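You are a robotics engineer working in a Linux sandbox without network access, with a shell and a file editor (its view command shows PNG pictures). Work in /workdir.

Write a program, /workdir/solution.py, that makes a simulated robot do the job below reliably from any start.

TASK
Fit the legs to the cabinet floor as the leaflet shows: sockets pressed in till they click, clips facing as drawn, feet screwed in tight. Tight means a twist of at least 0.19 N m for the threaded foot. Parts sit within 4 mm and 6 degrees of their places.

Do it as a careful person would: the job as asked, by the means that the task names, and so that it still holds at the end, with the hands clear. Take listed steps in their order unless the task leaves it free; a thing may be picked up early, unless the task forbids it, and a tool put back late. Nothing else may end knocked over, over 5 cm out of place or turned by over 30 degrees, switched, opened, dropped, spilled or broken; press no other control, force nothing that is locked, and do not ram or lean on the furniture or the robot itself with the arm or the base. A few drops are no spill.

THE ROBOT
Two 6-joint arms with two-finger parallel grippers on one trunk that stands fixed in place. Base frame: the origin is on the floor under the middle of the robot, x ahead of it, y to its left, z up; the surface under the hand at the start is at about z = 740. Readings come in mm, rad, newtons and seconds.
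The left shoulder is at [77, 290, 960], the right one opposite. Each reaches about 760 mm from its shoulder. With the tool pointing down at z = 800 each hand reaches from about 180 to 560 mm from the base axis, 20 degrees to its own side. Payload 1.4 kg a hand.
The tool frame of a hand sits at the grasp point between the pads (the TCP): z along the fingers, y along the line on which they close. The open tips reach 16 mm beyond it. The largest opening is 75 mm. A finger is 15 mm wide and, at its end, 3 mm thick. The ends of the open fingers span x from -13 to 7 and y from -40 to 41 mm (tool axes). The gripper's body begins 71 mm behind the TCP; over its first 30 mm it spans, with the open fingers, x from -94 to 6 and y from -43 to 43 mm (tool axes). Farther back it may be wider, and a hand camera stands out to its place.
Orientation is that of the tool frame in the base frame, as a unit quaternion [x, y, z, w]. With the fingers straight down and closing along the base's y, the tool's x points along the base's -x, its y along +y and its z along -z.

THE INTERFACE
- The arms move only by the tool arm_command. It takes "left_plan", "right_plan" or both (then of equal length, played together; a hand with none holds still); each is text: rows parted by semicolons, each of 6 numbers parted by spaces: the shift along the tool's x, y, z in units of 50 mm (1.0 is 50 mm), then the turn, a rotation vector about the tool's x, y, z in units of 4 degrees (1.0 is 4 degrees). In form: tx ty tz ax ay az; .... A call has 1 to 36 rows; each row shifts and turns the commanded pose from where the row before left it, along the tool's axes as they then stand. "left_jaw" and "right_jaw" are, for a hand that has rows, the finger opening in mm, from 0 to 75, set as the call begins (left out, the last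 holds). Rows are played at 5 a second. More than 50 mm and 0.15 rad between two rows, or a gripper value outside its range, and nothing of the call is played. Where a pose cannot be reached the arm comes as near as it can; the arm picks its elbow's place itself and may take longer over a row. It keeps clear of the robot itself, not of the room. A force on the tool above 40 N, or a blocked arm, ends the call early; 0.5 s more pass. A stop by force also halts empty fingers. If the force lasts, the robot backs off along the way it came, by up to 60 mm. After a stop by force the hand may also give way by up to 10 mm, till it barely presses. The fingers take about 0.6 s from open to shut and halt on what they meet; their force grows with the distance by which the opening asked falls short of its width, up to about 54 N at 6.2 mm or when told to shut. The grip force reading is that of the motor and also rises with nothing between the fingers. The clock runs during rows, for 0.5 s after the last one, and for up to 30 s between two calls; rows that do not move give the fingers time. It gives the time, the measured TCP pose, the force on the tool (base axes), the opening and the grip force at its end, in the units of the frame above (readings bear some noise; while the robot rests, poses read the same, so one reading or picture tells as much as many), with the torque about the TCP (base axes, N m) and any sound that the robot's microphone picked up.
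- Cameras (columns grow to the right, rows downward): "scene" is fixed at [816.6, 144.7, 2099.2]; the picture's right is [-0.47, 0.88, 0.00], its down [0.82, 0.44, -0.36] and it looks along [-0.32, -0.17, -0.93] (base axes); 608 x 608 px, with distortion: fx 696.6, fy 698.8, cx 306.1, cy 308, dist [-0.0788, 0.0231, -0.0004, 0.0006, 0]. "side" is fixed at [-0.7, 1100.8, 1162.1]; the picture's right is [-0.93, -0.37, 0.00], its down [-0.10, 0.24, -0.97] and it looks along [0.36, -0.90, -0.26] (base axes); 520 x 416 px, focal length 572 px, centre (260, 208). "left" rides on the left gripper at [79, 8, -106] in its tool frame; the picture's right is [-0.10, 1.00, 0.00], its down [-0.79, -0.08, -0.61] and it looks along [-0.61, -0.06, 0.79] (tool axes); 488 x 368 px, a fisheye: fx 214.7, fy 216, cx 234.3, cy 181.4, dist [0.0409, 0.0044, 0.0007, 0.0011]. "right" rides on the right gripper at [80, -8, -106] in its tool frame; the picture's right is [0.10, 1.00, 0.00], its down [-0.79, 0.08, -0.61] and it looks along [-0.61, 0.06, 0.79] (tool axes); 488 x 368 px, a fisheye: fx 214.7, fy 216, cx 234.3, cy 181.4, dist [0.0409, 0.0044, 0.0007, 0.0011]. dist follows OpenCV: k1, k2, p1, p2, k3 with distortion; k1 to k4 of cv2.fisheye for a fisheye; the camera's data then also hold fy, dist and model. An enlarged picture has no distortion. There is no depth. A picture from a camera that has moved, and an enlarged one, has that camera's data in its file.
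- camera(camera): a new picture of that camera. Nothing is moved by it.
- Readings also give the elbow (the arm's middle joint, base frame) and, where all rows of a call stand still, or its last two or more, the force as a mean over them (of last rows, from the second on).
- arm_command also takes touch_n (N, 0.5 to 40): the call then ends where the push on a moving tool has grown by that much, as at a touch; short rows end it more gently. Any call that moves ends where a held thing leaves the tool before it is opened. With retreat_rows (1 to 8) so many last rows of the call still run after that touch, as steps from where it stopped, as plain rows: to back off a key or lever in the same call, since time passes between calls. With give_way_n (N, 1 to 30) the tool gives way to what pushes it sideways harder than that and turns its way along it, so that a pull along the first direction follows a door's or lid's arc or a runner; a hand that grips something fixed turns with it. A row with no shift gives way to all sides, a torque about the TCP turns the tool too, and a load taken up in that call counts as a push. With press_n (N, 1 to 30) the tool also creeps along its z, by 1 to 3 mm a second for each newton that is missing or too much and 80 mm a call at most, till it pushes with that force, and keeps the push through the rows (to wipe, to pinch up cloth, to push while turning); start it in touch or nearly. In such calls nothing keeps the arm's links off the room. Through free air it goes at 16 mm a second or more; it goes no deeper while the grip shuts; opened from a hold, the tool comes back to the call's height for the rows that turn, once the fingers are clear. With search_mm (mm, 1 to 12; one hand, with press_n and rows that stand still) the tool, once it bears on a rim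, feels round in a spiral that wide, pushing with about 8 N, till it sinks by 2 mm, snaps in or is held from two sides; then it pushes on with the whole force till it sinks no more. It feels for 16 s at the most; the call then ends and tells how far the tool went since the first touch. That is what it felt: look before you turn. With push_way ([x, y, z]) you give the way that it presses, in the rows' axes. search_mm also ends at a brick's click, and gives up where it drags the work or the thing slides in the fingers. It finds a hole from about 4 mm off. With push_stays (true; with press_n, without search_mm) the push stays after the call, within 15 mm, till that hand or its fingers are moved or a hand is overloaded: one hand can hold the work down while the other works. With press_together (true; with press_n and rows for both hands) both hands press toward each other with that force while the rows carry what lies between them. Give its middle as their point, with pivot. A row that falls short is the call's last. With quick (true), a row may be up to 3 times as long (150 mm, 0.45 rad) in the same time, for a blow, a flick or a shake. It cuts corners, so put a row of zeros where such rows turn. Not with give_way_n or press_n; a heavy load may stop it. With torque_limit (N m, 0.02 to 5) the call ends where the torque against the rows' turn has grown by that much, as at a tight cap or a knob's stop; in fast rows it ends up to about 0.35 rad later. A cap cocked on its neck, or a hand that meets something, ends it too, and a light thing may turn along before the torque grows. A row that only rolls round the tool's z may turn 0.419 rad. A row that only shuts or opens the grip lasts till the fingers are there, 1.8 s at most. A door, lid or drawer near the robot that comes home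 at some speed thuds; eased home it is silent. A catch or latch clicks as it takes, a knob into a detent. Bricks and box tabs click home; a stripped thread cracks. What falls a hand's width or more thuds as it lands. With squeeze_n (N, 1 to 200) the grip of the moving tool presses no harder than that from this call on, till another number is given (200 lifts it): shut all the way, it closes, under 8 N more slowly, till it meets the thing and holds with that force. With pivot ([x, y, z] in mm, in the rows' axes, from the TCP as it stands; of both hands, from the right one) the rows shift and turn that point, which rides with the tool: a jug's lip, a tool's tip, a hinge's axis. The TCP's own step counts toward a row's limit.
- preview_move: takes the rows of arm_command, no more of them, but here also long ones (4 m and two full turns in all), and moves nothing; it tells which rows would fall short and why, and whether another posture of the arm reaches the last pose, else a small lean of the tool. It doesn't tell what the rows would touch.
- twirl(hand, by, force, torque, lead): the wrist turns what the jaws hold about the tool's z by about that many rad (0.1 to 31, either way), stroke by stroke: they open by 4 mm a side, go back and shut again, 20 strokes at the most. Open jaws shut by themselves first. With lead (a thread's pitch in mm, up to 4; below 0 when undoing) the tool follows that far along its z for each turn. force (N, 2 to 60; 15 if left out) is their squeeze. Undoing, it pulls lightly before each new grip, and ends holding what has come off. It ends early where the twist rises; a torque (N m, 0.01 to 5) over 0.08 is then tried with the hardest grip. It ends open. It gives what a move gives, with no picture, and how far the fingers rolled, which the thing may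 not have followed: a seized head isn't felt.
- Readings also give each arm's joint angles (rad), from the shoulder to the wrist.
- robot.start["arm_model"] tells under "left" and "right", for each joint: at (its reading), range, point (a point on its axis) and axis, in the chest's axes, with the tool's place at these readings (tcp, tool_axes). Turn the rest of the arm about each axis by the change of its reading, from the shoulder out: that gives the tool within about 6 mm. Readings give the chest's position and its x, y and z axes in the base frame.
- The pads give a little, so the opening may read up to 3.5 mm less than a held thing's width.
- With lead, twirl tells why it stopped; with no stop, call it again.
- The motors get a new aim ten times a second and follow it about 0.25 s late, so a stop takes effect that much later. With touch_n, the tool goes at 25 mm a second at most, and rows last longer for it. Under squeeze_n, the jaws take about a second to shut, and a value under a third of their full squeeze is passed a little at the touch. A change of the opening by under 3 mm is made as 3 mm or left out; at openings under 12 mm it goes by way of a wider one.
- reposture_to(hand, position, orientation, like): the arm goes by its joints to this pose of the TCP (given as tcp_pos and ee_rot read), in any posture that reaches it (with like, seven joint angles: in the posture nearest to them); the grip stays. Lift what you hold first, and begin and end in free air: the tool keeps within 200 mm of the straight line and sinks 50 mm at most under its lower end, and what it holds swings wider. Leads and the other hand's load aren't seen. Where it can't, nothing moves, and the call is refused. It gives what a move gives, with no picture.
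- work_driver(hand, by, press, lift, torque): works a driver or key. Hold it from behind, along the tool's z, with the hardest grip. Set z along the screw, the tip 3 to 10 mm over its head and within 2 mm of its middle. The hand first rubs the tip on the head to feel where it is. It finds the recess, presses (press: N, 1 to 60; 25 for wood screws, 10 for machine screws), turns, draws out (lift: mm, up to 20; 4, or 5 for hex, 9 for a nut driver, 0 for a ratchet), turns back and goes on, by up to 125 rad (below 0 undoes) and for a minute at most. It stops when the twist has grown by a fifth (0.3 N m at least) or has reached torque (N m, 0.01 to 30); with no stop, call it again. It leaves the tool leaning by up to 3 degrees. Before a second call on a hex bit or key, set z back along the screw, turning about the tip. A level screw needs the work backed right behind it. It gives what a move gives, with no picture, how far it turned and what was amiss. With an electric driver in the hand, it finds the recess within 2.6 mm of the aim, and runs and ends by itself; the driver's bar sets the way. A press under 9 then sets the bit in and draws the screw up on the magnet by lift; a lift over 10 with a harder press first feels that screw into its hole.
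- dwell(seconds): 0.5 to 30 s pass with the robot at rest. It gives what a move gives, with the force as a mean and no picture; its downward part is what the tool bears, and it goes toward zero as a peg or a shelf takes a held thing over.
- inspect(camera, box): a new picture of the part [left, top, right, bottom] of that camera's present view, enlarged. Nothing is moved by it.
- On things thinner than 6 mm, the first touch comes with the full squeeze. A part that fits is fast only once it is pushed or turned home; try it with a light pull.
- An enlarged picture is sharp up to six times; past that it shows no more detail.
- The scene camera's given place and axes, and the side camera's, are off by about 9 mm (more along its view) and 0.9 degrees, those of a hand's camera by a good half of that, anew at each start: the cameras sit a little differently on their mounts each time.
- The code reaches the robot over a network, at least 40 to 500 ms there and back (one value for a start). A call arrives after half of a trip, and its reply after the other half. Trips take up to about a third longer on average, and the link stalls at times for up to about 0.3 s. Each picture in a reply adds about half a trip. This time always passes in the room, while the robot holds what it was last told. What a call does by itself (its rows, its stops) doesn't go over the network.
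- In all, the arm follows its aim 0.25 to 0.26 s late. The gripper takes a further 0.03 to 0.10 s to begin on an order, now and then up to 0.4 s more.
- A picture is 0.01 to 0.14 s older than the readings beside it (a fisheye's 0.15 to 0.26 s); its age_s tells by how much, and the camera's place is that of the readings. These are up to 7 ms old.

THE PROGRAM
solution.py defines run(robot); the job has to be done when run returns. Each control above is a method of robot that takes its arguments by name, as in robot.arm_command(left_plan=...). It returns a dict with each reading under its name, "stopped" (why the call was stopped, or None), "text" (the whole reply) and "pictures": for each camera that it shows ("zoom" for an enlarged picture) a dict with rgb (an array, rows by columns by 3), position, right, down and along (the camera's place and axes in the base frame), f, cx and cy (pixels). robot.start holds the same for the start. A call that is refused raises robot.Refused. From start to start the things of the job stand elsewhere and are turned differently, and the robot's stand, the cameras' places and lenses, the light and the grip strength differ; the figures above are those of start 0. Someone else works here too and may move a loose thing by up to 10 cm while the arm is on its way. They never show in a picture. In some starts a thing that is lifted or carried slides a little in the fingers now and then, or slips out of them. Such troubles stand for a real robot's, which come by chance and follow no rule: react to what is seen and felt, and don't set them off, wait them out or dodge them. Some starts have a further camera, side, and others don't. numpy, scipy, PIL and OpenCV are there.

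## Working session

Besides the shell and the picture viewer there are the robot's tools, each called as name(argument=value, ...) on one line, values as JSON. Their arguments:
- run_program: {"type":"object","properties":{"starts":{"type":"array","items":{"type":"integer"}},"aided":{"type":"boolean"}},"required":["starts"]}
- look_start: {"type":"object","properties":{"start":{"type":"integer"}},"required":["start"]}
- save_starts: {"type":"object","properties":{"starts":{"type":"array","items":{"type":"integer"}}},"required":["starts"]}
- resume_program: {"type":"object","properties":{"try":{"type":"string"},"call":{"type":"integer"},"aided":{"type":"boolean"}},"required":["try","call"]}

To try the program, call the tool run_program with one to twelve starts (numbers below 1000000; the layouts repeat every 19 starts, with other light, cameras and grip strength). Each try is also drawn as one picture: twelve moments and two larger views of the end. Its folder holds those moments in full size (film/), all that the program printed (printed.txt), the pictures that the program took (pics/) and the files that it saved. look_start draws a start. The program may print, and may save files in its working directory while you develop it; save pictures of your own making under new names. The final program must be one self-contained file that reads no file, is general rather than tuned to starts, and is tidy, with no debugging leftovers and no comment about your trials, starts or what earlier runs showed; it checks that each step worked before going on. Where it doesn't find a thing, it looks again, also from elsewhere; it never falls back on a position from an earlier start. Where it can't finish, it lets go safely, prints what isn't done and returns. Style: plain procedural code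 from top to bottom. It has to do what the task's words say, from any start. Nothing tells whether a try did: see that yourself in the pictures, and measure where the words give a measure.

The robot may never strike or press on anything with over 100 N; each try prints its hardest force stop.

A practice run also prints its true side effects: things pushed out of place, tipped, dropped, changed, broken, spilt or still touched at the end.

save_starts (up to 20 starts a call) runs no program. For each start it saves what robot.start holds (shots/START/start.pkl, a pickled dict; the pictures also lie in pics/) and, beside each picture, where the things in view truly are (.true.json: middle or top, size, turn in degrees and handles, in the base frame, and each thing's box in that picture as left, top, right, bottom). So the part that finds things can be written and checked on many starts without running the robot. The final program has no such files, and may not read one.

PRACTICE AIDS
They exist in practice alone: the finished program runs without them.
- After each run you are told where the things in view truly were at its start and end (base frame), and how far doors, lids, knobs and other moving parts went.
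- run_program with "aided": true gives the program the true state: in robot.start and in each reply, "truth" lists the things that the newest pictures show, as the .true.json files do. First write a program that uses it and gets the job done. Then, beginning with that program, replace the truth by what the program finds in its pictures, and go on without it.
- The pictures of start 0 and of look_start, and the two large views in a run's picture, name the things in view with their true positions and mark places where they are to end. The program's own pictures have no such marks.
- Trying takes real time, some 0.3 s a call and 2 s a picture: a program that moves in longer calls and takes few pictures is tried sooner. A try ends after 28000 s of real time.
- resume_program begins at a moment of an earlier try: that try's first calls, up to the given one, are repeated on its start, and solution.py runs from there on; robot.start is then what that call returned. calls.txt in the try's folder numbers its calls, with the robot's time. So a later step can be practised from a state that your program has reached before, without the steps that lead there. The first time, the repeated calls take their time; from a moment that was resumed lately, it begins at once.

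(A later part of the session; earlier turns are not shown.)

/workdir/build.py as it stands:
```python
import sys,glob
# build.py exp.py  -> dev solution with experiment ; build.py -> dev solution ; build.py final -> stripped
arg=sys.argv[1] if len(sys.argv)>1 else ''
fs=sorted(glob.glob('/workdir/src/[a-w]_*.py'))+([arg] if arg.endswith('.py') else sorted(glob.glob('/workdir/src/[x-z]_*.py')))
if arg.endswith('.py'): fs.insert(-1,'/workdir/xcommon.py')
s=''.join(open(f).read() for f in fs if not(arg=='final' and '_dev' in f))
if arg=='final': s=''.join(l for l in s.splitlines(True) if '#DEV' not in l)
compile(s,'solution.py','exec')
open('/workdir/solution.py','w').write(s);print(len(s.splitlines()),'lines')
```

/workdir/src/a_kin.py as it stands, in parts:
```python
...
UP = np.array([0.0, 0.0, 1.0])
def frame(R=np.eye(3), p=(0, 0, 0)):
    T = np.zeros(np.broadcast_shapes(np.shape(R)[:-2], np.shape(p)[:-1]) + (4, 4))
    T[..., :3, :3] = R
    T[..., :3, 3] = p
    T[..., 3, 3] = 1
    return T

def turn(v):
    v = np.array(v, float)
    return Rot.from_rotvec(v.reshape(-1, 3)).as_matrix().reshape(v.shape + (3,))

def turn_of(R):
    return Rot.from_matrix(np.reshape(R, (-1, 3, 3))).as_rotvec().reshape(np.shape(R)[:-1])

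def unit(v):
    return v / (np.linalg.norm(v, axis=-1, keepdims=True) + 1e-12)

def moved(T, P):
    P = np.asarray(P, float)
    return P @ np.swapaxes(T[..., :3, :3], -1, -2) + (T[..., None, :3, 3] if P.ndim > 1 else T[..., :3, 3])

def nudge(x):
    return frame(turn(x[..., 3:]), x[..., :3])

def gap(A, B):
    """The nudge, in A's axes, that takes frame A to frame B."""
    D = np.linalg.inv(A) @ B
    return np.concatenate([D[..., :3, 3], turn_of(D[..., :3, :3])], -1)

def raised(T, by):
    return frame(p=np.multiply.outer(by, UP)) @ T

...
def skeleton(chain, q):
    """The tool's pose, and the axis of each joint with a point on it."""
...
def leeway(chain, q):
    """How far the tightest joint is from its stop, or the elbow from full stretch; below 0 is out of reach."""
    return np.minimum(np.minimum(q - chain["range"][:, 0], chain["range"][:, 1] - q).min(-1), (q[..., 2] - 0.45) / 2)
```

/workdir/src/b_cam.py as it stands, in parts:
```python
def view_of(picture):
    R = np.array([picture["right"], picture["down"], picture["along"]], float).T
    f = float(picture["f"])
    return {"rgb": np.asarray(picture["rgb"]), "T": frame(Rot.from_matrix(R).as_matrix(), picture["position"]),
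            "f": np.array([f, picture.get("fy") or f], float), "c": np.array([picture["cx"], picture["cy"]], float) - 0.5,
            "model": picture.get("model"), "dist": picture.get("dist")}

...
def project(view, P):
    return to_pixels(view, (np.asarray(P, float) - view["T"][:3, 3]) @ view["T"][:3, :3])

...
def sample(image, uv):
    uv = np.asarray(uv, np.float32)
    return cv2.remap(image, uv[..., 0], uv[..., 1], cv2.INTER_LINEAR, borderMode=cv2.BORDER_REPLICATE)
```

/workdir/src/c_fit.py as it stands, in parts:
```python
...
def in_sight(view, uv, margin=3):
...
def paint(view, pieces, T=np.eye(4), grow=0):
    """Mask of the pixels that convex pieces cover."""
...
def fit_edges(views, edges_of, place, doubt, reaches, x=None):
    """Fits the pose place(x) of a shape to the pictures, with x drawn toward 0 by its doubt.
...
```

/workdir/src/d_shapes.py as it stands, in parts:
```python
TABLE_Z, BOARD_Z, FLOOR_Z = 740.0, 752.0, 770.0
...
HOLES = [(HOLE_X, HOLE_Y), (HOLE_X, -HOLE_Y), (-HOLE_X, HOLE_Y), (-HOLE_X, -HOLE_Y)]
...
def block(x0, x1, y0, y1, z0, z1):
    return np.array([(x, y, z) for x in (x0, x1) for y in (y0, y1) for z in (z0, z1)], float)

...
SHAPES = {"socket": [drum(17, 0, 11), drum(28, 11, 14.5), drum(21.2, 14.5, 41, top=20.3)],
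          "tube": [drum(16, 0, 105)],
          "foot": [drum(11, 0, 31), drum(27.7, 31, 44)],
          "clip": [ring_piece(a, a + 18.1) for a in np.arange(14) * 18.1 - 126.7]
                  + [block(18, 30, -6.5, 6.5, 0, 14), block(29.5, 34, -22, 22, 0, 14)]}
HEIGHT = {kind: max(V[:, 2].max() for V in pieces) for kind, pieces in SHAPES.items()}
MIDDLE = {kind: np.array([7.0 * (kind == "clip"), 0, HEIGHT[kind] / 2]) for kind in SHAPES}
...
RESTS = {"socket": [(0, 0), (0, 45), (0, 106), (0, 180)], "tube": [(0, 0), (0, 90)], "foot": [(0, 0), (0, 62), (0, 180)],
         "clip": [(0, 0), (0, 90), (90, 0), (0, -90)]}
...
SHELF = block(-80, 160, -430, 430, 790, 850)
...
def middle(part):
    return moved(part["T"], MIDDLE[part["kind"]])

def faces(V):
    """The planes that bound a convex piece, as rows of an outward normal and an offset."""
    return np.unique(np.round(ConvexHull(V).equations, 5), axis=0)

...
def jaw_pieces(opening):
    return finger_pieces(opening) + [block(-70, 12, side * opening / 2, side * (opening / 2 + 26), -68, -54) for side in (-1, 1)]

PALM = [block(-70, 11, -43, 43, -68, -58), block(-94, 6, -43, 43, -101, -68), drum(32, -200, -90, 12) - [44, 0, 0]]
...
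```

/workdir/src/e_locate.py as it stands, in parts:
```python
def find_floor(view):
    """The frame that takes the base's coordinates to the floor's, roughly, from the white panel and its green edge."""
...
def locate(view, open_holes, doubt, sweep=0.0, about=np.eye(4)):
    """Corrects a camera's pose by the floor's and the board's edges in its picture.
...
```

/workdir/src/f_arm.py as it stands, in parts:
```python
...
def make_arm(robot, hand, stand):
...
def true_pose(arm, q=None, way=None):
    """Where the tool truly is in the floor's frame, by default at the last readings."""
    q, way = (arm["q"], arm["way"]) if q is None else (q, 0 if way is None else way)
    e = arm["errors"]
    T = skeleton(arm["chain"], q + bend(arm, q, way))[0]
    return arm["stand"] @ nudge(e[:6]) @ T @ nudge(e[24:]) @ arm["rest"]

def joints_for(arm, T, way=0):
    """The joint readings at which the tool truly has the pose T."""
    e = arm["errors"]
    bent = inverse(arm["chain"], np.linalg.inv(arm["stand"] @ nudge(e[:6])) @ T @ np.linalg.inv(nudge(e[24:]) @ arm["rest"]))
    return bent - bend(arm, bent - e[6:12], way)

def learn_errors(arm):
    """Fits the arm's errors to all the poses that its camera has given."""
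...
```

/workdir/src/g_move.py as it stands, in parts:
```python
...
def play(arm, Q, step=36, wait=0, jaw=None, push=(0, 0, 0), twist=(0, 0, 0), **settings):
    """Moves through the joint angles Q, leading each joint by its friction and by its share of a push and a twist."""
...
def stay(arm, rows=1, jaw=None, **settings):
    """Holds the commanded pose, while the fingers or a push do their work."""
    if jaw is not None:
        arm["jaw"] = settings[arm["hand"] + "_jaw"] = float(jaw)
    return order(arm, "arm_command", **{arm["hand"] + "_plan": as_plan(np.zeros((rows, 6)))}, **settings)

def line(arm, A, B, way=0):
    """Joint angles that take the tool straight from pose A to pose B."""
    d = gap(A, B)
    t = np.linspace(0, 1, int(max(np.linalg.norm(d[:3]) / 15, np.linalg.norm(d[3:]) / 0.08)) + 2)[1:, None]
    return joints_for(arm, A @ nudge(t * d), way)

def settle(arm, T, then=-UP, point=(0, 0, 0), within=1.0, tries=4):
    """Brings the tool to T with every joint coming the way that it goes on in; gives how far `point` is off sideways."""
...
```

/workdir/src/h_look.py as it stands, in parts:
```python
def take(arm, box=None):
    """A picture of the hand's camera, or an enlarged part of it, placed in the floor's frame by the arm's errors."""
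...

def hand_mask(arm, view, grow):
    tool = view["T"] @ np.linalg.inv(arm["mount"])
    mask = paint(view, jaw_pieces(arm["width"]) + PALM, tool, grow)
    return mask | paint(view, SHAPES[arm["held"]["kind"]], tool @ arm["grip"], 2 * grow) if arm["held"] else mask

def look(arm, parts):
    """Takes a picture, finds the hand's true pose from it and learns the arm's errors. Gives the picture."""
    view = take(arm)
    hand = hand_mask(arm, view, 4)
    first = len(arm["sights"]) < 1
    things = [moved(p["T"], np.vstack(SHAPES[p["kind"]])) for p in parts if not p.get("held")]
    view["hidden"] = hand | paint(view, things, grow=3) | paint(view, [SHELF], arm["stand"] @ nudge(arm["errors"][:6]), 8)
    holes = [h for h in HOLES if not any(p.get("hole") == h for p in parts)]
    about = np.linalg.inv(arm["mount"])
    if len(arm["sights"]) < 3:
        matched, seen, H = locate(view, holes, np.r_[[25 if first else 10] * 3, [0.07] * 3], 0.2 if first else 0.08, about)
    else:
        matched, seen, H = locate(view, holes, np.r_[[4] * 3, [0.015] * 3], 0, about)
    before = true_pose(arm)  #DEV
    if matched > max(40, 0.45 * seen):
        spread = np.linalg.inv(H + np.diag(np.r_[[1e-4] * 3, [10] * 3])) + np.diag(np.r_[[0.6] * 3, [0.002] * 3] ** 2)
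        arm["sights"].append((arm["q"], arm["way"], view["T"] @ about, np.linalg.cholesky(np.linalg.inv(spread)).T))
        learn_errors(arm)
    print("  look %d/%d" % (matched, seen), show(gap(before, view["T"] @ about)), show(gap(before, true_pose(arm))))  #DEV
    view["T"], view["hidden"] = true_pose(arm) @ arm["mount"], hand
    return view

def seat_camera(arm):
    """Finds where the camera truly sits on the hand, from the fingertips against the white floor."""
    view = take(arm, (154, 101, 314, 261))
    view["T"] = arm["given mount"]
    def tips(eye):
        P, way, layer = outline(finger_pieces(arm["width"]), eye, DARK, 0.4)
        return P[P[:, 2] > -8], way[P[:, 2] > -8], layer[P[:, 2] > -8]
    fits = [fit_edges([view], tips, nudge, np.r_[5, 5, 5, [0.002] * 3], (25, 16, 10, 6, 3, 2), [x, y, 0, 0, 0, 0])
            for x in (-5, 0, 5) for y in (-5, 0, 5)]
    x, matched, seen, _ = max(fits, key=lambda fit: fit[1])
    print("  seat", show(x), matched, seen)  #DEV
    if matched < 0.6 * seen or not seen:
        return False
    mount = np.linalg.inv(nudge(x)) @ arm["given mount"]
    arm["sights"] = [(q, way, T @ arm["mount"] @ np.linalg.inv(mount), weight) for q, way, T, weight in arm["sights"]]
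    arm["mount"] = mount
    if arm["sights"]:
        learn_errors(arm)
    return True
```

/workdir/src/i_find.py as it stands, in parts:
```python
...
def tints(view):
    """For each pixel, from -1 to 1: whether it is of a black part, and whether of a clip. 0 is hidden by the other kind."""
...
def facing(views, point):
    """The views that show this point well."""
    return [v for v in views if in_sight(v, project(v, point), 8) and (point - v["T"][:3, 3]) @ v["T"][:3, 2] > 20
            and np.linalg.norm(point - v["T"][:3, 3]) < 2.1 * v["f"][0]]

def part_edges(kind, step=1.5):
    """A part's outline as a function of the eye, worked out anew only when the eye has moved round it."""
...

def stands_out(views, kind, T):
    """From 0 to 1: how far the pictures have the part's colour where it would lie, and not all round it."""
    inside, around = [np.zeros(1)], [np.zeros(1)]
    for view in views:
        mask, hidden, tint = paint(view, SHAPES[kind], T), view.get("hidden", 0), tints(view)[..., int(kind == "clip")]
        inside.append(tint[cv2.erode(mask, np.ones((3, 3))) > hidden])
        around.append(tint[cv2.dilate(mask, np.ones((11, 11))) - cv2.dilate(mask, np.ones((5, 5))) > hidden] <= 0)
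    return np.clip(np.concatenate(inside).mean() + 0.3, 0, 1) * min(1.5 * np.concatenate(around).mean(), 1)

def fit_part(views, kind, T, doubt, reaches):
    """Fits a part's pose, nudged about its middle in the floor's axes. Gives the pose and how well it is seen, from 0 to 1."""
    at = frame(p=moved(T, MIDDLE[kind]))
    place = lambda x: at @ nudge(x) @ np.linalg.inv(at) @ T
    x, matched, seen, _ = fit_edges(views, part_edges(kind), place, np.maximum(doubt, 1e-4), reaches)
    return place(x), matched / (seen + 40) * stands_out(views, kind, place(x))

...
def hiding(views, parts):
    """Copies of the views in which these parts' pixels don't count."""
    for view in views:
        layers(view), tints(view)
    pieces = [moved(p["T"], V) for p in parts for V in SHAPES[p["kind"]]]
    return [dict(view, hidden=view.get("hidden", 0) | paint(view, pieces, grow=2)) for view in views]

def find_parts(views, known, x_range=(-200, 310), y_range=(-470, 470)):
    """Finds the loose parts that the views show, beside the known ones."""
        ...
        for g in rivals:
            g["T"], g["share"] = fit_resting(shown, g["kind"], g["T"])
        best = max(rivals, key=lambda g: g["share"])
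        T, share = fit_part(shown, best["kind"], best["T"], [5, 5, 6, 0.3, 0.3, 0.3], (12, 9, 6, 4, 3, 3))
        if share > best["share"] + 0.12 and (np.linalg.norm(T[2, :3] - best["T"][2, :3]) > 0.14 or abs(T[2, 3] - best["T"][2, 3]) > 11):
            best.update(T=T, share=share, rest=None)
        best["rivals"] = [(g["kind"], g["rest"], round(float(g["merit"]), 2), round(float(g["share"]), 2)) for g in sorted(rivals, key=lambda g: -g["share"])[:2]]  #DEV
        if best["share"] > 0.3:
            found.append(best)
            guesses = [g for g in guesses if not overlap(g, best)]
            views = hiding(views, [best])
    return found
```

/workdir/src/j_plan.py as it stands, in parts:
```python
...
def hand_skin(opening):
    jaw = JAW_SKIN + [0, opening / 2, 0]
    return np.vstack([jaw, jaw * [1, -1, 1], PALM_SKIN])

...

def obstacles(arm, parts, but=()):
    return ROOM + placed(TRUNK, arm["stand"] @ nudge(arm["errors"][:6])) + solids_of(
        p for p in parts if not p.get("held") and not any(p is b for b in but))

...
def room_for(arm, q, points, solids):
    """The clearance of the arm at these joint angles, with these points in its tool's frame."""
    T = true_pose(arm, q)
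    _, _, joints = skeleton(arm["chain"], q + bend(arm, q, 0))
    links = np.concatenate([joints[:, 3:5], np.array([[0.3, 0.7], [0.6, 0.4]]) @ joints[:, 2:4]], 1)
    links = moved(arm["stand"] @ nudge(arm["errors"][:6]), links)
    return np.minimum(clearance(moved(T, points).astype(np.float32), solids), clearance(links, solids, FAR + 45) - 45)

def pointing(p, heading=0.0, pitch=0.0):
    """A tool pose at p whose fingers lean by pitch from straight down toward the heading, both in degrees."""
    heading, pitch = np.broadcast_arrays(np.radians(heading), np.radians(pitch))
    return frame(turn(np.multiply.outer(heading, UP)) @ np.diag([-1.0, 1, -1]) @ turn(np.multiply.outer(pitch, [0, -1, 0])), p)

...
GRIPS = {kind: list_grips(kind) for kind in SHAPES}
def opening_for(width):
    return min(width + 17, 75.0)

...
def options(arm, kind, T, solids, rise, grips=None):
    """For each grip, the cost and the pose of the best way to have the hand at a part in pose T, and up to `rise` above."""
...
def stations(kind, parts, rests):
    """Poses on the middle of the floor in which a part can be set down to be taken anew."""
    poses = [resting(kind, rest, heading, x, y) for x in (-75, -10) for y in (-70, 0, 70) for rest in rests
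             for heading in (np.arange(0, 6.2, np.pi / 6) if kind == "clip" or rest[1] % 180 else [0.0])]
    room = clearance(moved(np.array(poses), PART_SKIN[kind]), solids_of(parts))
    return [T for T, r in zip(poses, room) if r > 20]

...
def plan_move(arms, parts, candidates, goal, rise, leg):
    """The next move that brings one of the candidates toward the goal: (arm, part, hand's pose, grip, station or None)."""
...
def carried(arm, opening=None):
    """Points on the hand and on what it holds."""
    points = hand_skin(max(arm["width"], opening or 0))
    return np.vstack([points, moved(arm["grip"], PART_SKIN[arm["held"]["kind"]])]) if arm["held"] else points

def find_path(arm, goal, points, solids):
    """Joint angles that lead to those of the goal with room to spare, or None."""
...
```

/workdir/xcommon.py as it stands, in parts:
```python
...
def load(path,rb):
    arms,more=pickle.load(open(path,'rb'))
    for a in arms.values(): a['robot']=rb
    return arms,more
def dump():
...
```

```bash
cd /workdir && cp -r src src_old_ctx4 && python3 - <<'E'
import re
p='src/h_look.py';s=open(p).read()
old=s[s.index('def hand_mask'):s.index('def seat_camera')]
new='''def look(arm, parts):
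    """Takes a picture, finds the hand's true pose from it and learns the arm's errors. Gives the picture."""
    view = take(arm)
    first = len(arm["sights"]) < 1
    if arm["held"]:
        arm["held"]["T"] = true_pose(arm) @ arm["grip"]
    hand = paint(view, jaw_pieces(arm["width"]) + PALM, true_pose(arm), 4)
    shelf = lambda grow: paint(view, [SHELF], arm["stand"] @ nudge(arm["errors"][:6]), grow)
    view["hidden"] = hand | shelf(8) | paint(view, [moved(p["T"], np.vstack(SHAPES[p["kind"]])) for p in parts], grow=4)
    holes = [h for h in HOLES if not any(p.get("hole") == h for p in parts)]
    about = np.linalg.inv(arm["mount"])
    if len(arm["sights"]) < 3:
        matched, seen, H = locate(view, holes, np.r_[[25 if first else 10] * 3, [0.07] * 3], 0.2 if first else 0.08, about)
    else:
        matched, seen, H = locate(view, holes, np.r_[[4] * 3, [0.015] * 3], 0, about)
    before = true_pose(arm)  #DEV
    if matched > max(40, 0.45 * seen):
        spread = np.linalg.inv(H + np.diag(np.r_[[1e-4] * 3, [10] * 3])) + np.diag(np.r_[[0.6] * 3, [0.002] * 3] ** 2)
        arm["sights"].append((arm["q"], arm["way"], view["T"] @ about, np.linalg.cholesky(np.linalg.inv(spread)).T))
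        learn_errors(arm)
    log("  look %d/%d" % (matched, seen), show(gap(before, view["T"] @ about)), show(gap(before, true_pose(arm))))  #DEV
    view["T"] = true_pose(arm) @ arm["mount"]
    view["hidden"] = hand | shelf(5)
    if arm["held"]:
        arm["held"]["T"] = true_pose(arm) @ arm["grip"]
    return view

'''
s=s.replace(old,new).replace('print("  seat"','log("  seat"')
open(p,'w').write(s)
for p in('src/g_move.py','src/j_plan.py'):
    s=open(p).read();s=re.sub(r'print\((.*#DEV)',r'log(\1',s);open(p,'w').write(s)

p='src/i_find.py';s=open(p).read()
s=s.replace('''def stands_out(views''','''def colour_at(view, kind, T):
    """The tints of the pixels that would show the part."""
    return tints(view)[cv2.erode(paint(view, SHAPES[kind], T), np.ones((3, 3))) > view.get("hidden", 0), int(kind == "clip")]

def grey_end_up(views, T):
    """A tube's pose, turned end for end if its grey end is not where T has it."""
    ratios = []
    for view in views:
        eye = moved(np.linalg.inv(T), view["T"][:3, 3])
        way = turn(np.multiply.outer(np.linspace(-0.8, 0.8, 9), UP)) @ unit(eye * [1, 1, 0])
        uv = project(view, moved(T, 16 * way + np.multiply.outer([[98], [80]], UP)))
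        if in_sight(view, uv).all() and np.hypot(*eye[:2]) > 0.25 * abs(eye[2] - 90):
            end, shaft = np.median(sample(view["rgb"], uv).mean(-1), 1) + 10
            ratios.append(end / shaft)
    return T @ frame(turn([0, np.pi, 0]), HEIGHT["tube"] * UP) if ratios and np.median(ratios) < 1.45 else T

def stands_out(views''')
s=s.replace('''        mask, hidden, tint = paint(view, SHAPES[kind], T), view.get("hidden", 0), tints(view)[..., int(kind == "clip")]
        inside.append(tint[cv2.erode(mask, np.ones((3, 3))) > hidden])
        around.append(tint[cv2.dilate(mask, np.ones((11, 11))) - cv2.dilate(mask, np.ones((5, 5))) > hidden] <= 0)
''','''        mask = paint(view, SHAPES[kind], T)
        rim = cv2.dilate(mask, np.ones((11, 11))) - cv2.dilate(mask, np.ones((5, 5))) > view.get("hidden", 0)
        inside.append(colour_at(view, kind, T))
        around.append(tints(view)[rim, int(kind == "clip")] <= 0)
''')
s=s.replace('''            found.append(best)
''','''            found.append(dict(best, T=grey_end_up(shown, best["T"])) if best["kind"] == "tube" else best)
''')
open(p,'w').write(s)
E
cat > src/b_dev.py <<'E'
import pickle, time, os  #DEV
np.set_printoptions(suppress=True, precision=2, linewidth=200)  #DEV
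KEPT, DEV = [], {"robot": None, "log": None, "centre": None}  #DEV
def keep(view):  #DEV
    view["n"] = getattr(DEV["robot"], "n", 0)  #DEV
    KEPT.append(view)  #DEV
def log(*a):  #DEV
    r = DEV["robot"]  #DEV
    print(*(["#%d t%.0f c%.0f" % (r.n, r.clock, time.process_time())] if r else []), *a, file=DEV["log"], flush=True)  #DEV
def show(x): return "(%.1f %.1f %.1f | %.1f %.1f %.1f)" % (*x[:3], *np.degrees(x[3:]))  #DEV
def notes(r): return [l for l in r["text"].split("\n") if not l.startswith(("left_", "right_", "clock", "chest")) and "joints allow" not in l and not l.startswith(("stops so", "stopped in"))]  #DEV
def rep(arm, tag=""):  #DEV
    r, h = arm["reply"], arm["hand"]  #DEV
    log(tag, h[0], true_pose(arm)[:3, 3].round(1), "F", r.get(h + "_mean force", r[h + "_wrist_force"]), "Q", r[h + "_torque"], "w", r[h + "_gripper_width"], (r["stopped"] or "")[28:110], notes(r) or "")  #DEV
def versus(part, tag="", fresh=False):  #DEV
    r = DEV["robot"]  #DEV
    if not r or not r.truth: return  #DEV
    if fresh: r.camera(camera="scene")  #DEV
    kind, T = part["kind"], part["T"]  #DEV
    mid = moved(T, [11 * (kind == "clip"), 0, HEIGHT[kind] / 2])  #DEV
    ts = [t for t in r.truth if kind in t["name"]]  #DEV
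    if not ts: return log("   truth", tag, kind, "not seen")  #DEV
    t = min(ts, key=lambda t: np.linalg.norm(np.array(t["centre"]) - DEV["centre"] - mid))  #DEV
    yaw = np.degrees(np.arctan2(T[1, 0], T[0, 0])) + 90  #DEV
    log("   truth", tag, kind, np.array(t["centre"]) - DEV["centre"], "est-truth", (mid - t["centre"] + DEV["centre"]).round(1), "tilt %s/%.1f" % (t["tilt"], np.degrees(np.arccos(min(1, T[2, 2])))), "yaw %s" % t["yaw"] + ("/%.1f" % ((yaw + 180) % 360 - 180) if kind == "clip" else ""), t["foot_top_z"])  #DEV
E
cat > src/k_travel.py <<'E'

PARKED = np.array([-1.38, 0.25, 1.4, 1.4, 1.57, 0.0])

def check(ok, trouble):
    if not ok:
        raise RuntimeError(trouble)

def go(arm, Q, **settings):
    """Plays a move, and checks that it ran to its end and that what the hand held is still in it."""
    reply = play(arm, Q, **settings)
    if arm["held"] and arm["width"] < arm["held width"] - 5:
        arm["held"]["held"], arm["held"] = False, None
        check(False, "a part slipped out of the fingers")
    check(arm["aim"] is not None, "a move was stopped")
    return reply

def straight(arm, T, **settings):
    """Goes straight to the pose T. Gives how far the tool stays above it."""
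    Q = line(arm, true_pose(arm), T)
    check(leeway(arm["chain"], Q).min() > -0.02, "a pose is out of reach")
    go(arm, Q, **settings)
    return true_pose(arm)[2, 3] - T[2, 3]

def travel(arm, parts, q, wait=2, jaw=None):
    path = find_path(arm, q, carried(arm, jaw), obstacles(arm, parts))
    check(path is not None, "there is no clear way for the arm")
    go(arm, path, wait=wait, jaw=jaw)

def within_reach(arm, T):
    """Joint angles for the pose T, or for that pose tipped outward or drawn in as little as it takes."""
    inward = unit((moved(arm["stand"], arm["chain"]["point"][0]) - T[:3, 3]) * [1, 1, 0])
    tries = sorted((tip + back / 120, tip, back) for tip in np.arange(0, 0.9, 0.07) for back in (0, 30, 60, 100, 150))
    Q = joints_for(arm, np.array([frame(turn(tip * np.cross(UP, inward)) @ T[:3, :3], T[:3, 3] + back * inward) for _, tip, back in tries]))
    return Q[np.minimum(leeway(arm["chain"], Q), 0.1).argmax()]

def park(arms, parts, but=None):
    for arm in arms:
        if arm is not but and np.abs(arm["q"] - PARKED).max() > 0.2:
            travel(arm, parts, PARKED, 0)

def relieve(arm):
    """Takes the push off the tool."""
    go(arm, [arm["q"]], wait=1)

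def let_go(arm, rise):
    """Opens the fingers where they stand and draws the hand straight up."""
    relieve(arm)
    if arm["held"]:
        arm["held"].update(T=true_pose(arm) @ arm["grip"], held=False)
    arm["held"] = None
    stay(arm, 3, opening_for(arm["width"]))
    straight(arm, raised(true_pose(arm), rise), step=20, wait=2)
E
cat > src/l_survey.py <<'E'

# Places of the left hand, with its heading, from which to look over the bench; the right hand takes their mirror images.
LOOKOUTS = [[(-70, 110, 950, -20), (-20, 250, 945, 50), (-70, 340, 960, 0), (-20, 400, 945, -45), (50, 350, 935, 10)],
            [(20, 40, 950, -60), (30, 200, 960, 0), (-120, 280, 950, 70), (-120, 400, 950, -20), (110, 380, 930, 30), (110, 270, 930, -30)]]
ZOOMS = [(-190, 290, 190, 470), (-190, 200, -470, -190), (-190, 170, -230, 230)]

def scene_views(robot, stand, parts):
    """Enlarged pictures of the scene camera, placed by the edges of the floor and the board."""
    scene = view_of(robot.camera(camera="scene")["pictures"]["scene"])
    given, scene["T"] = scene["T"], stand @ scene["T"]
    scene["hidden"] = paint(scene, [SHELF], stand, 6) | paint(scene, [moved(p["T"], np.vstack(SHAPES[p["kind"]])) for p in parts], grow=2)
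    locate(scene, [h for h in HOLES if not any(p.get("hole") == h for p in parts)], np.r_[[10] * 3, [0.016] * 3], 0.03)
    views = []
    for region in ZOOMS:
        uv = np.clip(project(scene, block(*region, TABLE_Z, TABLE_Z + 120)), 0, scene["rgb"].shape[1::-1])
        view = view_of(robot.inspect(camera="scene", box=[int(v) for v in (*uv.min(0), *uv.max(0))])["pictures"]["zoom"])
        view["T"] = scene["T"] @ np.linalg.inv(given) @ view["T"]
        view["hidden"] = paint(view, [SHELF], stand, 8)
        keep(view)  #DEV
        views.append(view)
    return views

def look_from(arm, parts, x, y, z, heading):
    travel(arm, parts, within_reach(arm, pointing([x, arm["side"] * y, z], arm["side"] * heading)), 2, 75)
    return look(arm, parts)

def get_to_know(arm):
    """Learns how an arm's readings err and where its camera sits, over the bare floor."""
    for x, y, heading in ((-90, 100, -20), (-50, 70, -40), (-20, 100, 0)):
        look_from(arm, [], x + 20, y + 10, 950, heading)
        look_from(arm, [], x, y, 865, heading)
        seated = seat_camera(arm)
        go(arm, [within_reach(arm, raised(true_pose(arm), 80))])
        if seated and len(arm["sights"]) > 1:
            return
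    check(False, "the %s hand's camera doesn't find the floor" % arm["hand"])

def survey(arms, parts):
    """Looks over the whole bench for the parts that are not yet fitted, and again from elsewhere if some are missing."""
    park(arms, parts)
    fitted = [p for p in parts if p.get("hole")]
    views = scene_views(arms[0]["robot"], arms[0]["stand"], fitted)
    for lookouts in LOOKOUTS:
        for arm in arms:
            if not arm["sights"]:
                get_to_know(arm)
            views += [look_from(arm, fitted, *place) for place in lookouts]
            park(arms, fitted)
        found = sorted(find_parts(views, fitted), key=lambda p: -p["share"])
        for p in found:  #DEV
            log(" found", p["kind"], p["rest"], middle(p).round(), "%.2f" % p["share"], p["rivals"])  #DEV
            versus(p)  #DEV
        for p in found:
            p["failures"] = sum(old.get("failures", 0) for old in parts if np.linalg.norm(middle(old) - middle(p)) < 10)
        parts[:] = [p for kind in SHAPES for p in [p for p in fitted + found if p["kind"] == kind][:4]]
        if len(parts) == 4 * len(SHAPES):
            break

def check_places(view, parts):
    """Checks that the loose parts which the view shows still lie where they did."""
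    for part in parts:
        if not part.get("hole") and not part.get("held") and facing([view], middle(part)):
            tint = colour_at(view, part["kind"], part["T"])
            if len(tint) > 60 and tint.mean() < 0.2: log("   tint", part["kind"], middle(part).round(), len(tint), tint.mean())  #DEV
            check(len(tint) < 60 or tint.mean() > -0.4, "a %s is no longer where it was" % part["kind"])

def but(parts, part):
    return [p for p in parts if p is not part]
E
cat > src/m_handle.py <<'E'

SEAT = {"socket": 759.0, "tube": 774.0, "clip": 800.0, "foot": 861.0}
MOUTH = {"socket": FLOOR_Z, "tube": 800.0, "clip": 879.0, "foot": 879.0}
SQUEEZE = {"socket": 200, "tube": 200, "clip": 25, "foot": 200}

def refit(views, parts, part):
    """Measures a loose part anew. Gives the shift from its old pose to the new one."""
    doubt = [4, 4, 0.7, 0, 0, 0.15] if part.get("rest") else [4, 4, 2, 0.08, 0.08, 0.15]
    if part["kind"] != "clip" and abs(part["T"][2, 2]) > 0.99:
        doubt[5] = 0
    T, share = fit_part(hiding(views, but(parts, part)), part["kind"], part["T"], doubt, (9, 6, 4, 3, 2, 2))
    log("  refit", show(gap(part["T"], T)), "%.2f" % share)  #DEV
    check(share > 0.2, "a %s isn't seen where it was" % part["kind"])
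    shift, part["T"] = T @ np.linalg.inv(part["T"]), T
    versus(part, "refit")  #DEV
    return shift

def fetch(arm, parts, part, tool, grip):
    """Picks a part up by this grip."""
    kind, width = part["kind"], GRIPS[part["kind"]][grip][1]
    part["failures"] = part.get("failures", 0) + 1
    travel(arm, parts, within_reach(arm, raised(tool, max(915 - tool[2, 3], 80))), 2, opening_for(width))
    views = [look(arm, parts)]
    check_places(views[0], parts)
    tool = refit(views, parts, part) @ tool
    travel(arm, parts, joints_for(arm, raised(tool, 55)), 3)
    views.append(look(arm, parts))
    check_places(views[1], parts)
    tool = refit(views[-1 if part.get("rest") else 0:], parts, part) @ tool
    settle(arm, raised(tool, min(moved(part["T"], np.vstack(SHAPES[kind]))[:, 2].max() - tool[2, 3] + 24, 45)), within=1.5)
    above = straight(arm, tool, step=8, wait=3)
    rep(arm, "down %.1f" % above)  #DEV
    if 1.5 < above < 5:
        above = straight(arm, raised(tool, -above / 2), step=4, wait=2) - above / 2
    check(above < 5, "the fingers met something beside a %s" % kind)
    stay(arm, 1, 0, squeeze_n=SQUEEZE[kind])
    stay(arm, 2)
    rep(arm, "shut")  #DEV
    check(-4.5 < arm["width"] - width < 2.5, "a %s isn't rightly between the fingers" % kind)
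    arm["grip"] = np.linalg.inv(true_pose(arm)) @ part["T"]
    arm["grip"][1, 3] = np.linalg.inv(GRIPS[kind][grip][0])[1, 3]
    arm["held"], arm["held width"], part["held"] = part, arm["width"], True
    straight(arm, raised(true_pose(arm), 55), step=12)
    part["failures"] -= 1

def fit_held(arm, parts, view):
    """Measures how the part lies in the fingers. Gives how well it is seen."""
    part, tool, grip = arm["held"], true_pose(arm), arm["grip"]
    kind = part["kind"]
    views, edges = hiding([view], but(parts, part)), part_edges(kind, 1.0)
    doubt = [2.5, 0.6, 2.5, 0.012, 0.07, 0.08 if kind == "clip" else 0.012]
    place = lambda x: tool @ nudge(x) @ grip
    fits = []
    for x in np.array([(0, 0, 0), (0, 6, 0), (0, 0, 0.2), (0, 0, -0.2), (6, 0, 0), (-6, 0, 0), (0, 12, 0), (0, 5, 0.4), (0, 5, -0.4)]):
        fits.append(fit_edges(views, edges, place, doubt, (10, 7, 5, 3, 2, 2), [x[0], 0, x[1], 0, x[2], 0]))
        if fits[-1][1] > 0.75 * fits[-1][2]:
            break
    x, matched, seen, H = max(fits, key=lambda fit: fit[1] / (fit[2] + 20))
    share = matched / (seen + 20)
    log("  held", show(x), matched, seen, len(fits), "sd", show(np.sqrt(np.diag(np.linalg.inv(H)))))  #DEV
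    if share > 0.35:
        arm["grip"], part["T"] = nudge(x) @ grip, place(x)
    versus(part, "held")  #DEV
    return share

def fit_lean(views, parts, tube):
    """Measures how a tube leans in its socket."""
    pivot = frame(p=[*tube["hole"], SEAT["tube"] + 8])
    place = lambda x: pivot @ nudge(np.r_[x[:2], 0, x[2:], 0]) @ frame(p=-8 * UP)
    start = np.r_[0, 0, turn_of(tube["T"][:3, :3])[:2]] if tube["T"][2, 2] < 1 else None
    x, matched, seen, H = fit_edges(hiding(views, but(parts, tube)), part_edges("tube"), place, [0.5, 0.5, 0.04, 0.04], (8, 5, 3, 2, 2), start)
    log("  lean", show(np.r_[x[:2], 0, x[2:], 0]), matched, seen, "top", moved(place(x), [0, 0, 105])[:2] - tube["hole"], "sd", 97 * np.sqrt(np.diag(np.linalg.inv(H))[2:]))  #DEV
    if matched > 0.4 * seen + 10:
        tube["T"] = place(x)
    versus(tube, "lean")  #DEV

def hand_for(arm, parts, goal, rise, ignored=()):
    """The cost and the hand's pose of the best way to hold the part at the goal, as it lies in the fingers now."""
    grips = [(np.linalg.inv(arm["grip"]), arm["held width"], 0)]
    cost, tools = options(arm, arm["held"]["kind"], goal, obstacles(arm, parts, ignored), rise, grips)
    return cost[0], tools[0]

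def show_held(arm, parts, tool):
    """Holds the part near this pose with the white floor behind it, and measures it there. Gives the picture."""
    shifts = np.array([(x, y, z) for x in range(-90, 151, 15) for y in range(-150, 151, 15) for z in (0, 25)], float)
    poses = frame(p=shifts) @ tool
    eye, at = moved(poses, arm["mount"][:3, 3]), moved(poses @ arm["grip"], MIDDLE[arm["held"]["kind"]])
    behind = eye + (at - eye) * ((FLOOR_Z - eye[:, 2]) / np.minimum(at[:, 2] - eye[:, 2], -10))[:, None]
    cost = np.maximum(np.abs(behind[:, :2]) - [70, 85], 0).sum(1) + 0.3 * np.linalg.norm(shifts, axis=1)
    Q = joints_for(arm, poses[np.argsort(cost)])
    Q = Q[leeway(arm["chain"], Q) > 0.06][:150]
    check(len(Q), "a pose is out of reach")
    travel(arm, parts, Q[np.minimum(room_for(arm, Q, carried(arm), obstacles(arm, parts)), 12).argmax()], 3)
    view = look(arm, parts)
    fit_held(arm, parts, view)
    return view

def press_socket(arm, seated):
    """Presses the socket home from just over its hole. Gives whether it clicked."""
    q = joints_for(arm, np.array([seated, raised(seated, -5)]))
    way = unit(gap(*skeleton(arm["chain"], q)[0])[:3])
    reply = stay(arm, 6, press_n=30, push_way=way.tolist(), search_mm=5)
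    arm["aim"] = None
    rep(arm, "press")  #DEV
    if "snap" not in reply["text"] and true_pose(arm)[2, 3] - seated[2, 3] < 8:
        for push in (30, 36, 42):
            reply = play(arm, [joints_for(arm, raised(seated, 3))], step=5, wait=4, push=-push * UP)
            rep(arm, "harder")  #DEV
            if "snap" in reply["text"] or reply["stopped"]:
                break
    return "snap" in reply["text"]

def slide_on(arm, entered, seated):
    """Lowers a part that fits loosely, first a little way and then to its seat. Gives whether it got there."""
    above = straight(arm, entered, step=5, wait=2)
    rep(arm, "enter %.1f" % above)  #DEV
    if above > 6:
        return False
    above = straight(arm, raised(seated, -3), step=8, wait=2)
    rep(arm, "seat %.1f" % (above - 3))  #DEV
    if above > 4.5:
        above = straight(arm, raised(seated, -3), step=8, wait=3, push=-8 * UP)
        rep(arm, "seat %.1f" % (above - 3))  #DEV
    return above < 6

def rise_over(kind, goal):
    return MOUTH[kind] - goal[2, 3] + 14

def put_in(arm, parts, goal, hole):
    """Fits the held part at its place. Gives whether that worked; if not, the part is still held."""
    part = arm["held"]
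    kind, rise = part["kind"], rise_over(part["kind"], goal)
    leg = [p for p in parts if p.get("hole") == hole]
    tube = next((p for p in leg if p["kind"] == "tube"), None)
    for _ in range(4):
        cost, seated = hand_for(arm, parts, goal, rise, leg)
        if not np.isfinite(cost):
            return False
        upright = seated @ arm["grip"]
        views = [show_held(arm, parts, raised(seated, rise + 12))]
        for close in (False, True):
            if tube:
                fit_lean(views[-1:] if kind == "clip" else views, parts, tube)
            lean = moved(tube["T"], HEIGHT["tube"] * UP)[:2] - hole if tube else np.zeros(2)
            seated = upright @ np.linalg.inv(arm["grip"])
            mouth = frame(p=[*lean, rise - 14]) @ seated
            if not close:
                travel(arm, parts, joints_for(arm, raised(mouth, 16)), 0)
            tip = arm["grip"][:3, 3]
            if not close or np.linalg.norm((moved(true_pose(arm), tip) - moved(mouth, tip))[:2]) > 0.8:
                settle(arm, raised(mouth, 5), point=tip, within=0.8 if close else 1.2)
            if not close:
                views.append(look(arm, parts))
                versus(part, "hover")  #DEV
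        if press_socket(arm, seated) if kind == "socket" else slide_on(arm, raised(mouth, -12), seated):
            let_go(arm, max(rise, 40))
            part.update(T=goal, hole=hole)
            return True
        relieve(arm)
        straight(arm, raised(mouth, 16), step=10)
    return False

def set_down(arm, parts, station):
    """Puts the held part down in the station's pose, and measures where it has come to rest."""
    part = arm["held"]
    cost, tool = hand_for(arm, parts, station, 45)
    check(np.isfinite(cost), "a %s can't be set down" % part["kind"])
    level = tool @ arm["grip"]
    show_held(arm, parts, raised(tool, 45))
    tool = level @ np.linalg.inv(arm["grip"])
    travel(arm, parts, joints_for(arm, raised(tool, 25)), 2)
    look(arm, parts)
    settle(arm, raised(tool, 12), within=3)
    straight(arm, raised(tool, -2), step=4, wait=2)
    rep(arm, "set down")  #DEV
    let_go(arm, 45)
    part.update(T=level, rest=True)
    go(arm, [within_reach(arm, raised(true_pose(arm), 50))], wait=2)
    refit([look(arm, parts)], parts, part)
E
cat > src/n_screw.py <<'E'

GRIP_Z = 888.0
TURNS = 3.1

def leaning(T, hole, by):
    """The hand's pose T, leant sideways with the leg about the leg's root."""
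    root = frame(p=[*hole, SEAT["tube"] + 11])
    return root @ frame(turn(np.radians(by) * unit(np.cross(T[:3, 1], UP)))) @ np.linalg.inv(root) @ T

def plan_strokes(arms, parts, hole):
    """The arm, and the hand's poses in 10 degree steps, for the best clockwise stroke on a foot."""
    best = (-np.inf, None, None)
    headings = np.arange(180, -181, -10)
    for arm in arms:
        solids = obstacles(arm, parts, [p for p in parts if p.get("hole") == hole and p["kind"] in ("tube", "foot")])
        for pitch in range(0, 46, 5):
            poses = pointing([*hole, GRIP_Z], headings, pitch)
            Q = joints_for(arm, raised(poses[:, None], np.array([-6, 40])))
            ok = (leeway(arm["chain"], Q).min(1) > 0.12) & (room_for(arm, Q[:, 0], hand_skin(75), solids) > 7)
            first = 0
            for i in range(len(ok)):
                if not ok[i]:
                    first = i + 1
                elif i > first and np.abs(Q[i, 0] - Q[i - 1, 0]).max() > 0.6:
                    first = i
                merit = min(i - first, 16) - pitch / 4 - 0.2 * abs(Q[(first + i) // 2, 0, 5]) + (arm["side"] * hole[1] > 0) * 3
                if 4 <= i - first <= 16 and merit > best[0]:
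                    best = (merit, arm, poses[first:i + 1])
    check(best[1], "no hand can turn a foot")
    return best[1:]

def twist_on(arm, reply):
    return float(np.array(reply[arm["hand"] + "_torque"]) @ arm["stand"][2, :3])

def screw(arms, parts, foot):
    """Runs a foot down in strokes and tightens it."""
    hole = foot["hole"]
    arm, poses = plan_strokes(arms, parts, hole)
    log("strokes", arm["hand"], len(poses), "pitch %.0f" % np.degrees(np.arccos(min(1, -poses[0][2, 2]))))  #DEV
    park(arms, parts, arm)
    travel(arm, parts, joints_for(arm, raised(poses[0], 40)), 3, 75)
    look(arm, parts)
    settle(arm, raised(poses[0], 34), within=2)
    straight(arm, poses[0], step=10, wait=2)
    for stroke in range(int(np.ceil((TURNS + 0.1) * 36 / (len(poses) - 1)))):
        if stroke:
            go(arm, joints_for(arm, poses[::-1]), step=44, wait=1)
        stay(arm, 1, 0, squeeze_n=200)
        check(abs(arm["width"] - 55) < 4, "a foot isn't rightly between the fingers")
        go(arm, joints_for(arm, poses[[0, 0, *range(len(poses))]]), step=44, wait=1, push=-18 * UP)
        rep(arm, "turn")  #DEV
        versus(foot, "turn", True)  #DEV
        versus(next(p for p in parts if p.get("hole") == hole and p["kind"] == "tube"))  #DEV
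        relieve(arm)
        stay(arm, 1, 75)
    last = poses[len(poses) // 2 - 2:len(poses) // 2 + 3]
    for lean in (5, 6, 6):
        go(arm, [*joints_for(arm, last[:1])], step=44, wait=2)
        stay(arm, 1, 0)
        go(arm, joints_for(arm, leaning(last[0], hole, lean)[None]), step=10, wait=1, push=-38 * UP)
        rep(arm, "lean")  #DEV
        for k in (1, 2, 3, 4):
            T = leaning(last[0], hole, lean) @ np.linalg.inv(last[0]) @ last[k]
            go(arm, [joints_for(arm, T)], step=30, wait=2, push=-38 * UP)
            rep(arm, " tight")  #DEV
            versus(foot, "tight", True)  #DEV
            versus(next(p for p in parts if p.get("hole") == hole and p["kind"] == "tube"))  #DEV
        go(arm, [joints_for(arm, last[4])], wait=1, push=-20 * UP)
        relieve(arm)
        stay(arm, 1, 75)
    straight(arm, raised(true_pose(arm), 40), step=20, wait=2)
    foot["T"] = raised(foot["T"], -13)
    foot["tight"] = True
    look(arm, parts)
    for p in parts:  #DEV
        if p.get("hole") == hole: versus(p, "after", p["kind"] == "socket")  #DEV
E
cat > src/y_run.py <<'E'

# The leaflet's steps: each part's hole, its underside's height over its kind's seat, and the way that a clip's plate faces.
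JOB = ([(kind, hole, 0, 0) for kind in ("socket", "tube") for hole in HOLES]
       + [("clip", HOLES[0], 0, 90), ("clip", HOLES[2], 0, 90), ("clip", HOLES[2], HEIGHT["clip"], 180), ("clip", HOLES[3], 0, 180)]
       + [("foot", hole, 0, 0) for hole in HOLES])

def set_aside(arm, parts):
    """Puts down whatever the hand holds, on a free place of the floor."""
    kind = arm["held"]["kind"]
    poses = stations(kind, but(parts, arm["held"]), RESTS[kind])
    set_down(arm, parts, min(poses, key=lambda T: hand_for(arm, parts, T, 45)[0] + 10 * (T[2, 2] < 0.99)))

def recover(arms, parts):
    """Frees the hands and looks for the parts anew."""
    for arm in arms:
        if np.abs(arm["q"] - PARKED).max() > 0.2:
            if arm["held"]:
                relieve(arm)
                go(arm, [within_reach(arm, raised(true_pose(arm), 30))], step=12)
                set_aside(arm, parts)
            else:
                relieve(arm)
                stay(arm, 3, max(arm["jaw"], opening_for(arm["width"])))
                go(arm, [within_reach(arm, raised(true_pose(arm), np.clip(925 - true_pose(arm)[2, 3], 0, 60)))], step=12)
    survey(arms, parts)

def do_step(arms, parts, step):
    """Makes the next move toward one step of the job. Gives whether the step is done."""
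    kind, hole, height, heading = step
    goal = frame(turn(np.radians(heading) * UP), [*hole, SEAT[kind] + height])
    part = next((p for p in parts if p.get("step") == step), None)
    if part is None:
        loose = [p for p in parts if p["kind"] == kind and not p.get("hole")]
        check(loose, "no loose %s is found" % kind)
        move = plan_move(arms, parts, loose, goal, rise_over(kind, goal), [p for p in parts if p.get("hole") == hole])
        check(move, "no hand can get at a %s" % kind)
        arm, part, tool, grip, station = move
        log("MOVE", step, arm["hand"], middle(part).round(), "pitch %.0f" % np.degrees(np.arccos(min(1, -tool[2, 2]))), "w", GRIPS[kind][grip][1], "" if station is None else station[:3, 2:].T.round(2).tolist())  #DEV
        park(arms, parts, arm)
        fetch(arm, parts, part, tool, grip)
        if station is not None:
            set_down(arm, parts, station)
        elif put_in(arm, parts, goal, hole):
            part["step"] = step
            look(arm, parts)
            versus(part, "DONE")  #DEV
        else:
            set_aside(arm, parts)
        return part.get("step") and kind != "foot"
    screw(arms, parts, part)
    return True

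def run(robot):
    arms = [make_arm(robot, hand, np.eye(4)) for hand in ("left", "right")]
    parts, done, setbacks = [], 0, 0
    if DEV.get("resume"):  #DEV
        arms, parts, done = restore(robot)  #DEV
    else:  #DEV
      for arm in arms:
        play(arm, [PARKED], jaw=75)
      stand = find_floor(view_of(robot.camera(camera="scene")["pictures"]["scene"]))
      for arm in arms:
        arm["stand"] = stand
    upset = not parts
    while done < len(JOB) and setbacks < 6:
        try:
            if upset:
                recover(arms, parts)
                upset = False
            checkpoint(arms, parts, done)  #DEV
            done += bool(do_step(arms, parts, JOB[done]))
        except RuntimeError as trouble:
            print("Setback:", trouble)
            log("SETBACK", trouble)  #DEV
            upset, setbacks = True, setbacks + 1
    park(arms, parts)
    print("Done." if done == len(JOB) else "Not done: %s" % (JOB[done:],))
E
cat > src/z_dev.py <<'E'

OFF={0:(100,0),1:(0,0),2:(50,-50),3:(0,0),4:(50,150),5:(50,-50),6:(100,0),7:(150,50),8:(0,0),9:(100,50),10:(50,0),11:(100,150),12:(150,50),13:(150,0),14:(0,0),15:(0,50),16:(150,150),17:(50,50),18:(0,100)}
class Spy:
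    def __init__(s,r): s.r=r;s.start=r.start;s.n=0;s.truth=r.start.get('truth');s.Refused=r.Refused;s.clock=r.start['clock']
    def __getattr__(s,k):
        def f(**a):
            s.n+=1;o=getattr(s.r,k)(**a);s.clock=o.get('clock',s.clock)
            if o.get('truth'): s.truth=o['truth']
            if 'heard' in o['text'] and 'snap' not in o['text']: log('HEARD',[l for l in o['text'].split('\n') if 'heard' in l])
            return o
        return f
def flush_views():
    for v in KEPT:
        w={k:x for k,x in v.items() if k not in('layers','tints','rgb')}
        w['png']=cv2.imencode('.png',v['rgb'])[1]
        if 'hidden' in w: w['hidden']=cv2.imencode('.png',w['hidden'])[1]
        os.makedirs('views',exist_ok=True);pickle.dump(w,open('views/%d.pkl'%v['n'],'wb'))
    KEPT.clear()
def checkpoint(arms,parts,done):
    n=DEV['robot'].n;flush_views();log('CHECKPOINT',n,'done',done)
    pickle.dump(([{k:v for k,v in a.items() if k!='robot' and k!='reply'} for a in arms],parts,done,n),open('ck%d.pkl'%n,'wb'))
    if done>=DEV.get('until',99) or os.path.exists('/workdir/STOP') or os.path.exists('STOP'): raise KeyboardInterrupt
def restore(robot):
    arms,parts,done,robot.n=pickle.load(open(DEV['resume'],'rb'))
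    for a in arms: a['robot']=robot
    return arms,parts,done
real_run=run
def run(robot):
    import json,traceback
    start=int(os.getcwd().split('start')[-1].split('_')[0].split('/')[0]) if 'start' in os.getcwd() else None
    if os.path.exists('/workdir/dev.json'): DEV.update(json.load(open('/workdir/dev.json')))
    if robot.start['clock']<1: DEV['resume']=None
    if start is None: start=DEV['start']
    DEV.update(robot=Spy(robot),log=open('log.txt','w'),centre=np.array([335+OFF[start%19][0],-105+OFF[start%19][1],0.]))
    try: real_run(DEV['robot'])
    except KeyboardInterrupt: print('stopped early')
    except Exception: log(traceback.format_exc());print(traceback.format_exc()[-400:])
    finally: flush_views();log('END')
E
sed -i 's/def obstacles(arm, parts, but=())/def obstacles(arm, parts, ignored=())/; s/not any(p is b for b in but))/not any(p is other for other in ignored))/' src/j_plan.py
sed -i 's/def park(arms, parts, but=None)/def park(arms, parts, busy=None)/; s/if arm is not but and/if arm is not busy and/' src/k_travel.py
echo '{"until":4}' > dev.json; python3 build.py; python3 -c "import time;t=time.time();import solution;print(time.time()-t)"
```

```text
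1506 lines
0.7211601734161377
```

run_program(starts=[14], aided=true)

```text
start 14: the program ran to its end; ended at 413 s after 174 calls; force stops 0; side effects: none; picture: runs/025_start14/film.png
truly, at the start (base frame, mm): leg tube middle [392.0, 312.0, 804.0], turned -91.0 degrees; leg tube middle [378.0, -367.0, 804.0], turned -90.0 degrees; leg tube middle [444.0, 157.0, 804.0], turned -90.0 degrees; leg tube middle [444.0, -367.0, 804.0], turned -90.0 degrees; kickboard clip middle [202.0, 256.0, 759.0], turned -96.0 degrees; kickboard clip middle [207.0, -463.0, 759.0], turned -30.0 degrees; kickboard clip middle [250.0, 320.0, 759.0], turned 175.0 degrees; kickboard clip middle [285.0, -466.0, 759.0], turned -84.0 degrees; leg socket middle [215.0, 167.0, 772.0], turned -90.0 degrees; threaded foot middle [374.0, 206.0, 774.0], turned -91.0 degrees; leg socket middle [215.0, -377.0, 772.0], turned -90.0 degrees; threaded foot middle [372.0, -450.0, 774.0], turned -90.0 degrees; leg socket middle [278.0, 244.0, 772.0], turned 80.0 degrees; threaded foot middle [455.0, 240.0, 774.0], turned -90.0 degrees; leg socket middle [300.0, -377.0, 772.0], turned -90.0 degrees; threaded foot middle [455.0, -450.0, 774.0], turned -90.0 degrees
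truly, at the end (base frame, mm): leg tube middle [392.0, 312.0, 804.0], turned -91.0 degrees; leg tube middle [378.0, -367.0, 804.0], turned -90.0 degrees; leg tube middle [444.0, 157.0, 804.0], turned -90.0 degrees; leg tube middle [444.0, -367.0, 804.0], turned -90.0 degrees; kickboard clip middle [202.0, 256.0, 759.0], turned -96.0 degrees; kickboard clip middle [207.0, -463.0, 759.0], turned -30.0 degrees; kickboard clip middle [250.0, 320.0, 759.0], turned 175.0 degrees; kickboard clip middle [285.0, -466.0, 759.0], turned -84.0 degrees; leg socket middle [250.0, 55.0, 780.0], turned -100.0 degrees; threaded foot middle [374.0, 206.0, 774.0], turned -91.0 degrees; leg socket middle [420.0, -266.0, 780.0], turned -53.0 degrees; threaded foot middle [372.0, -450.0, 774.0], turned -90.0 degrees; leg socket middle [420.0, 54.0, 780.0], turned 10.0 degrees; threaded foot middle [455.0, 240.0, 774.0], turned -90.0 degrees; leg socket middle [250.0, -266.0, 781.0], turned 5.0 degrees; threaded foot middle [455.0, -450.0, 774.0], turned -90.0 degrees
stopped early
```

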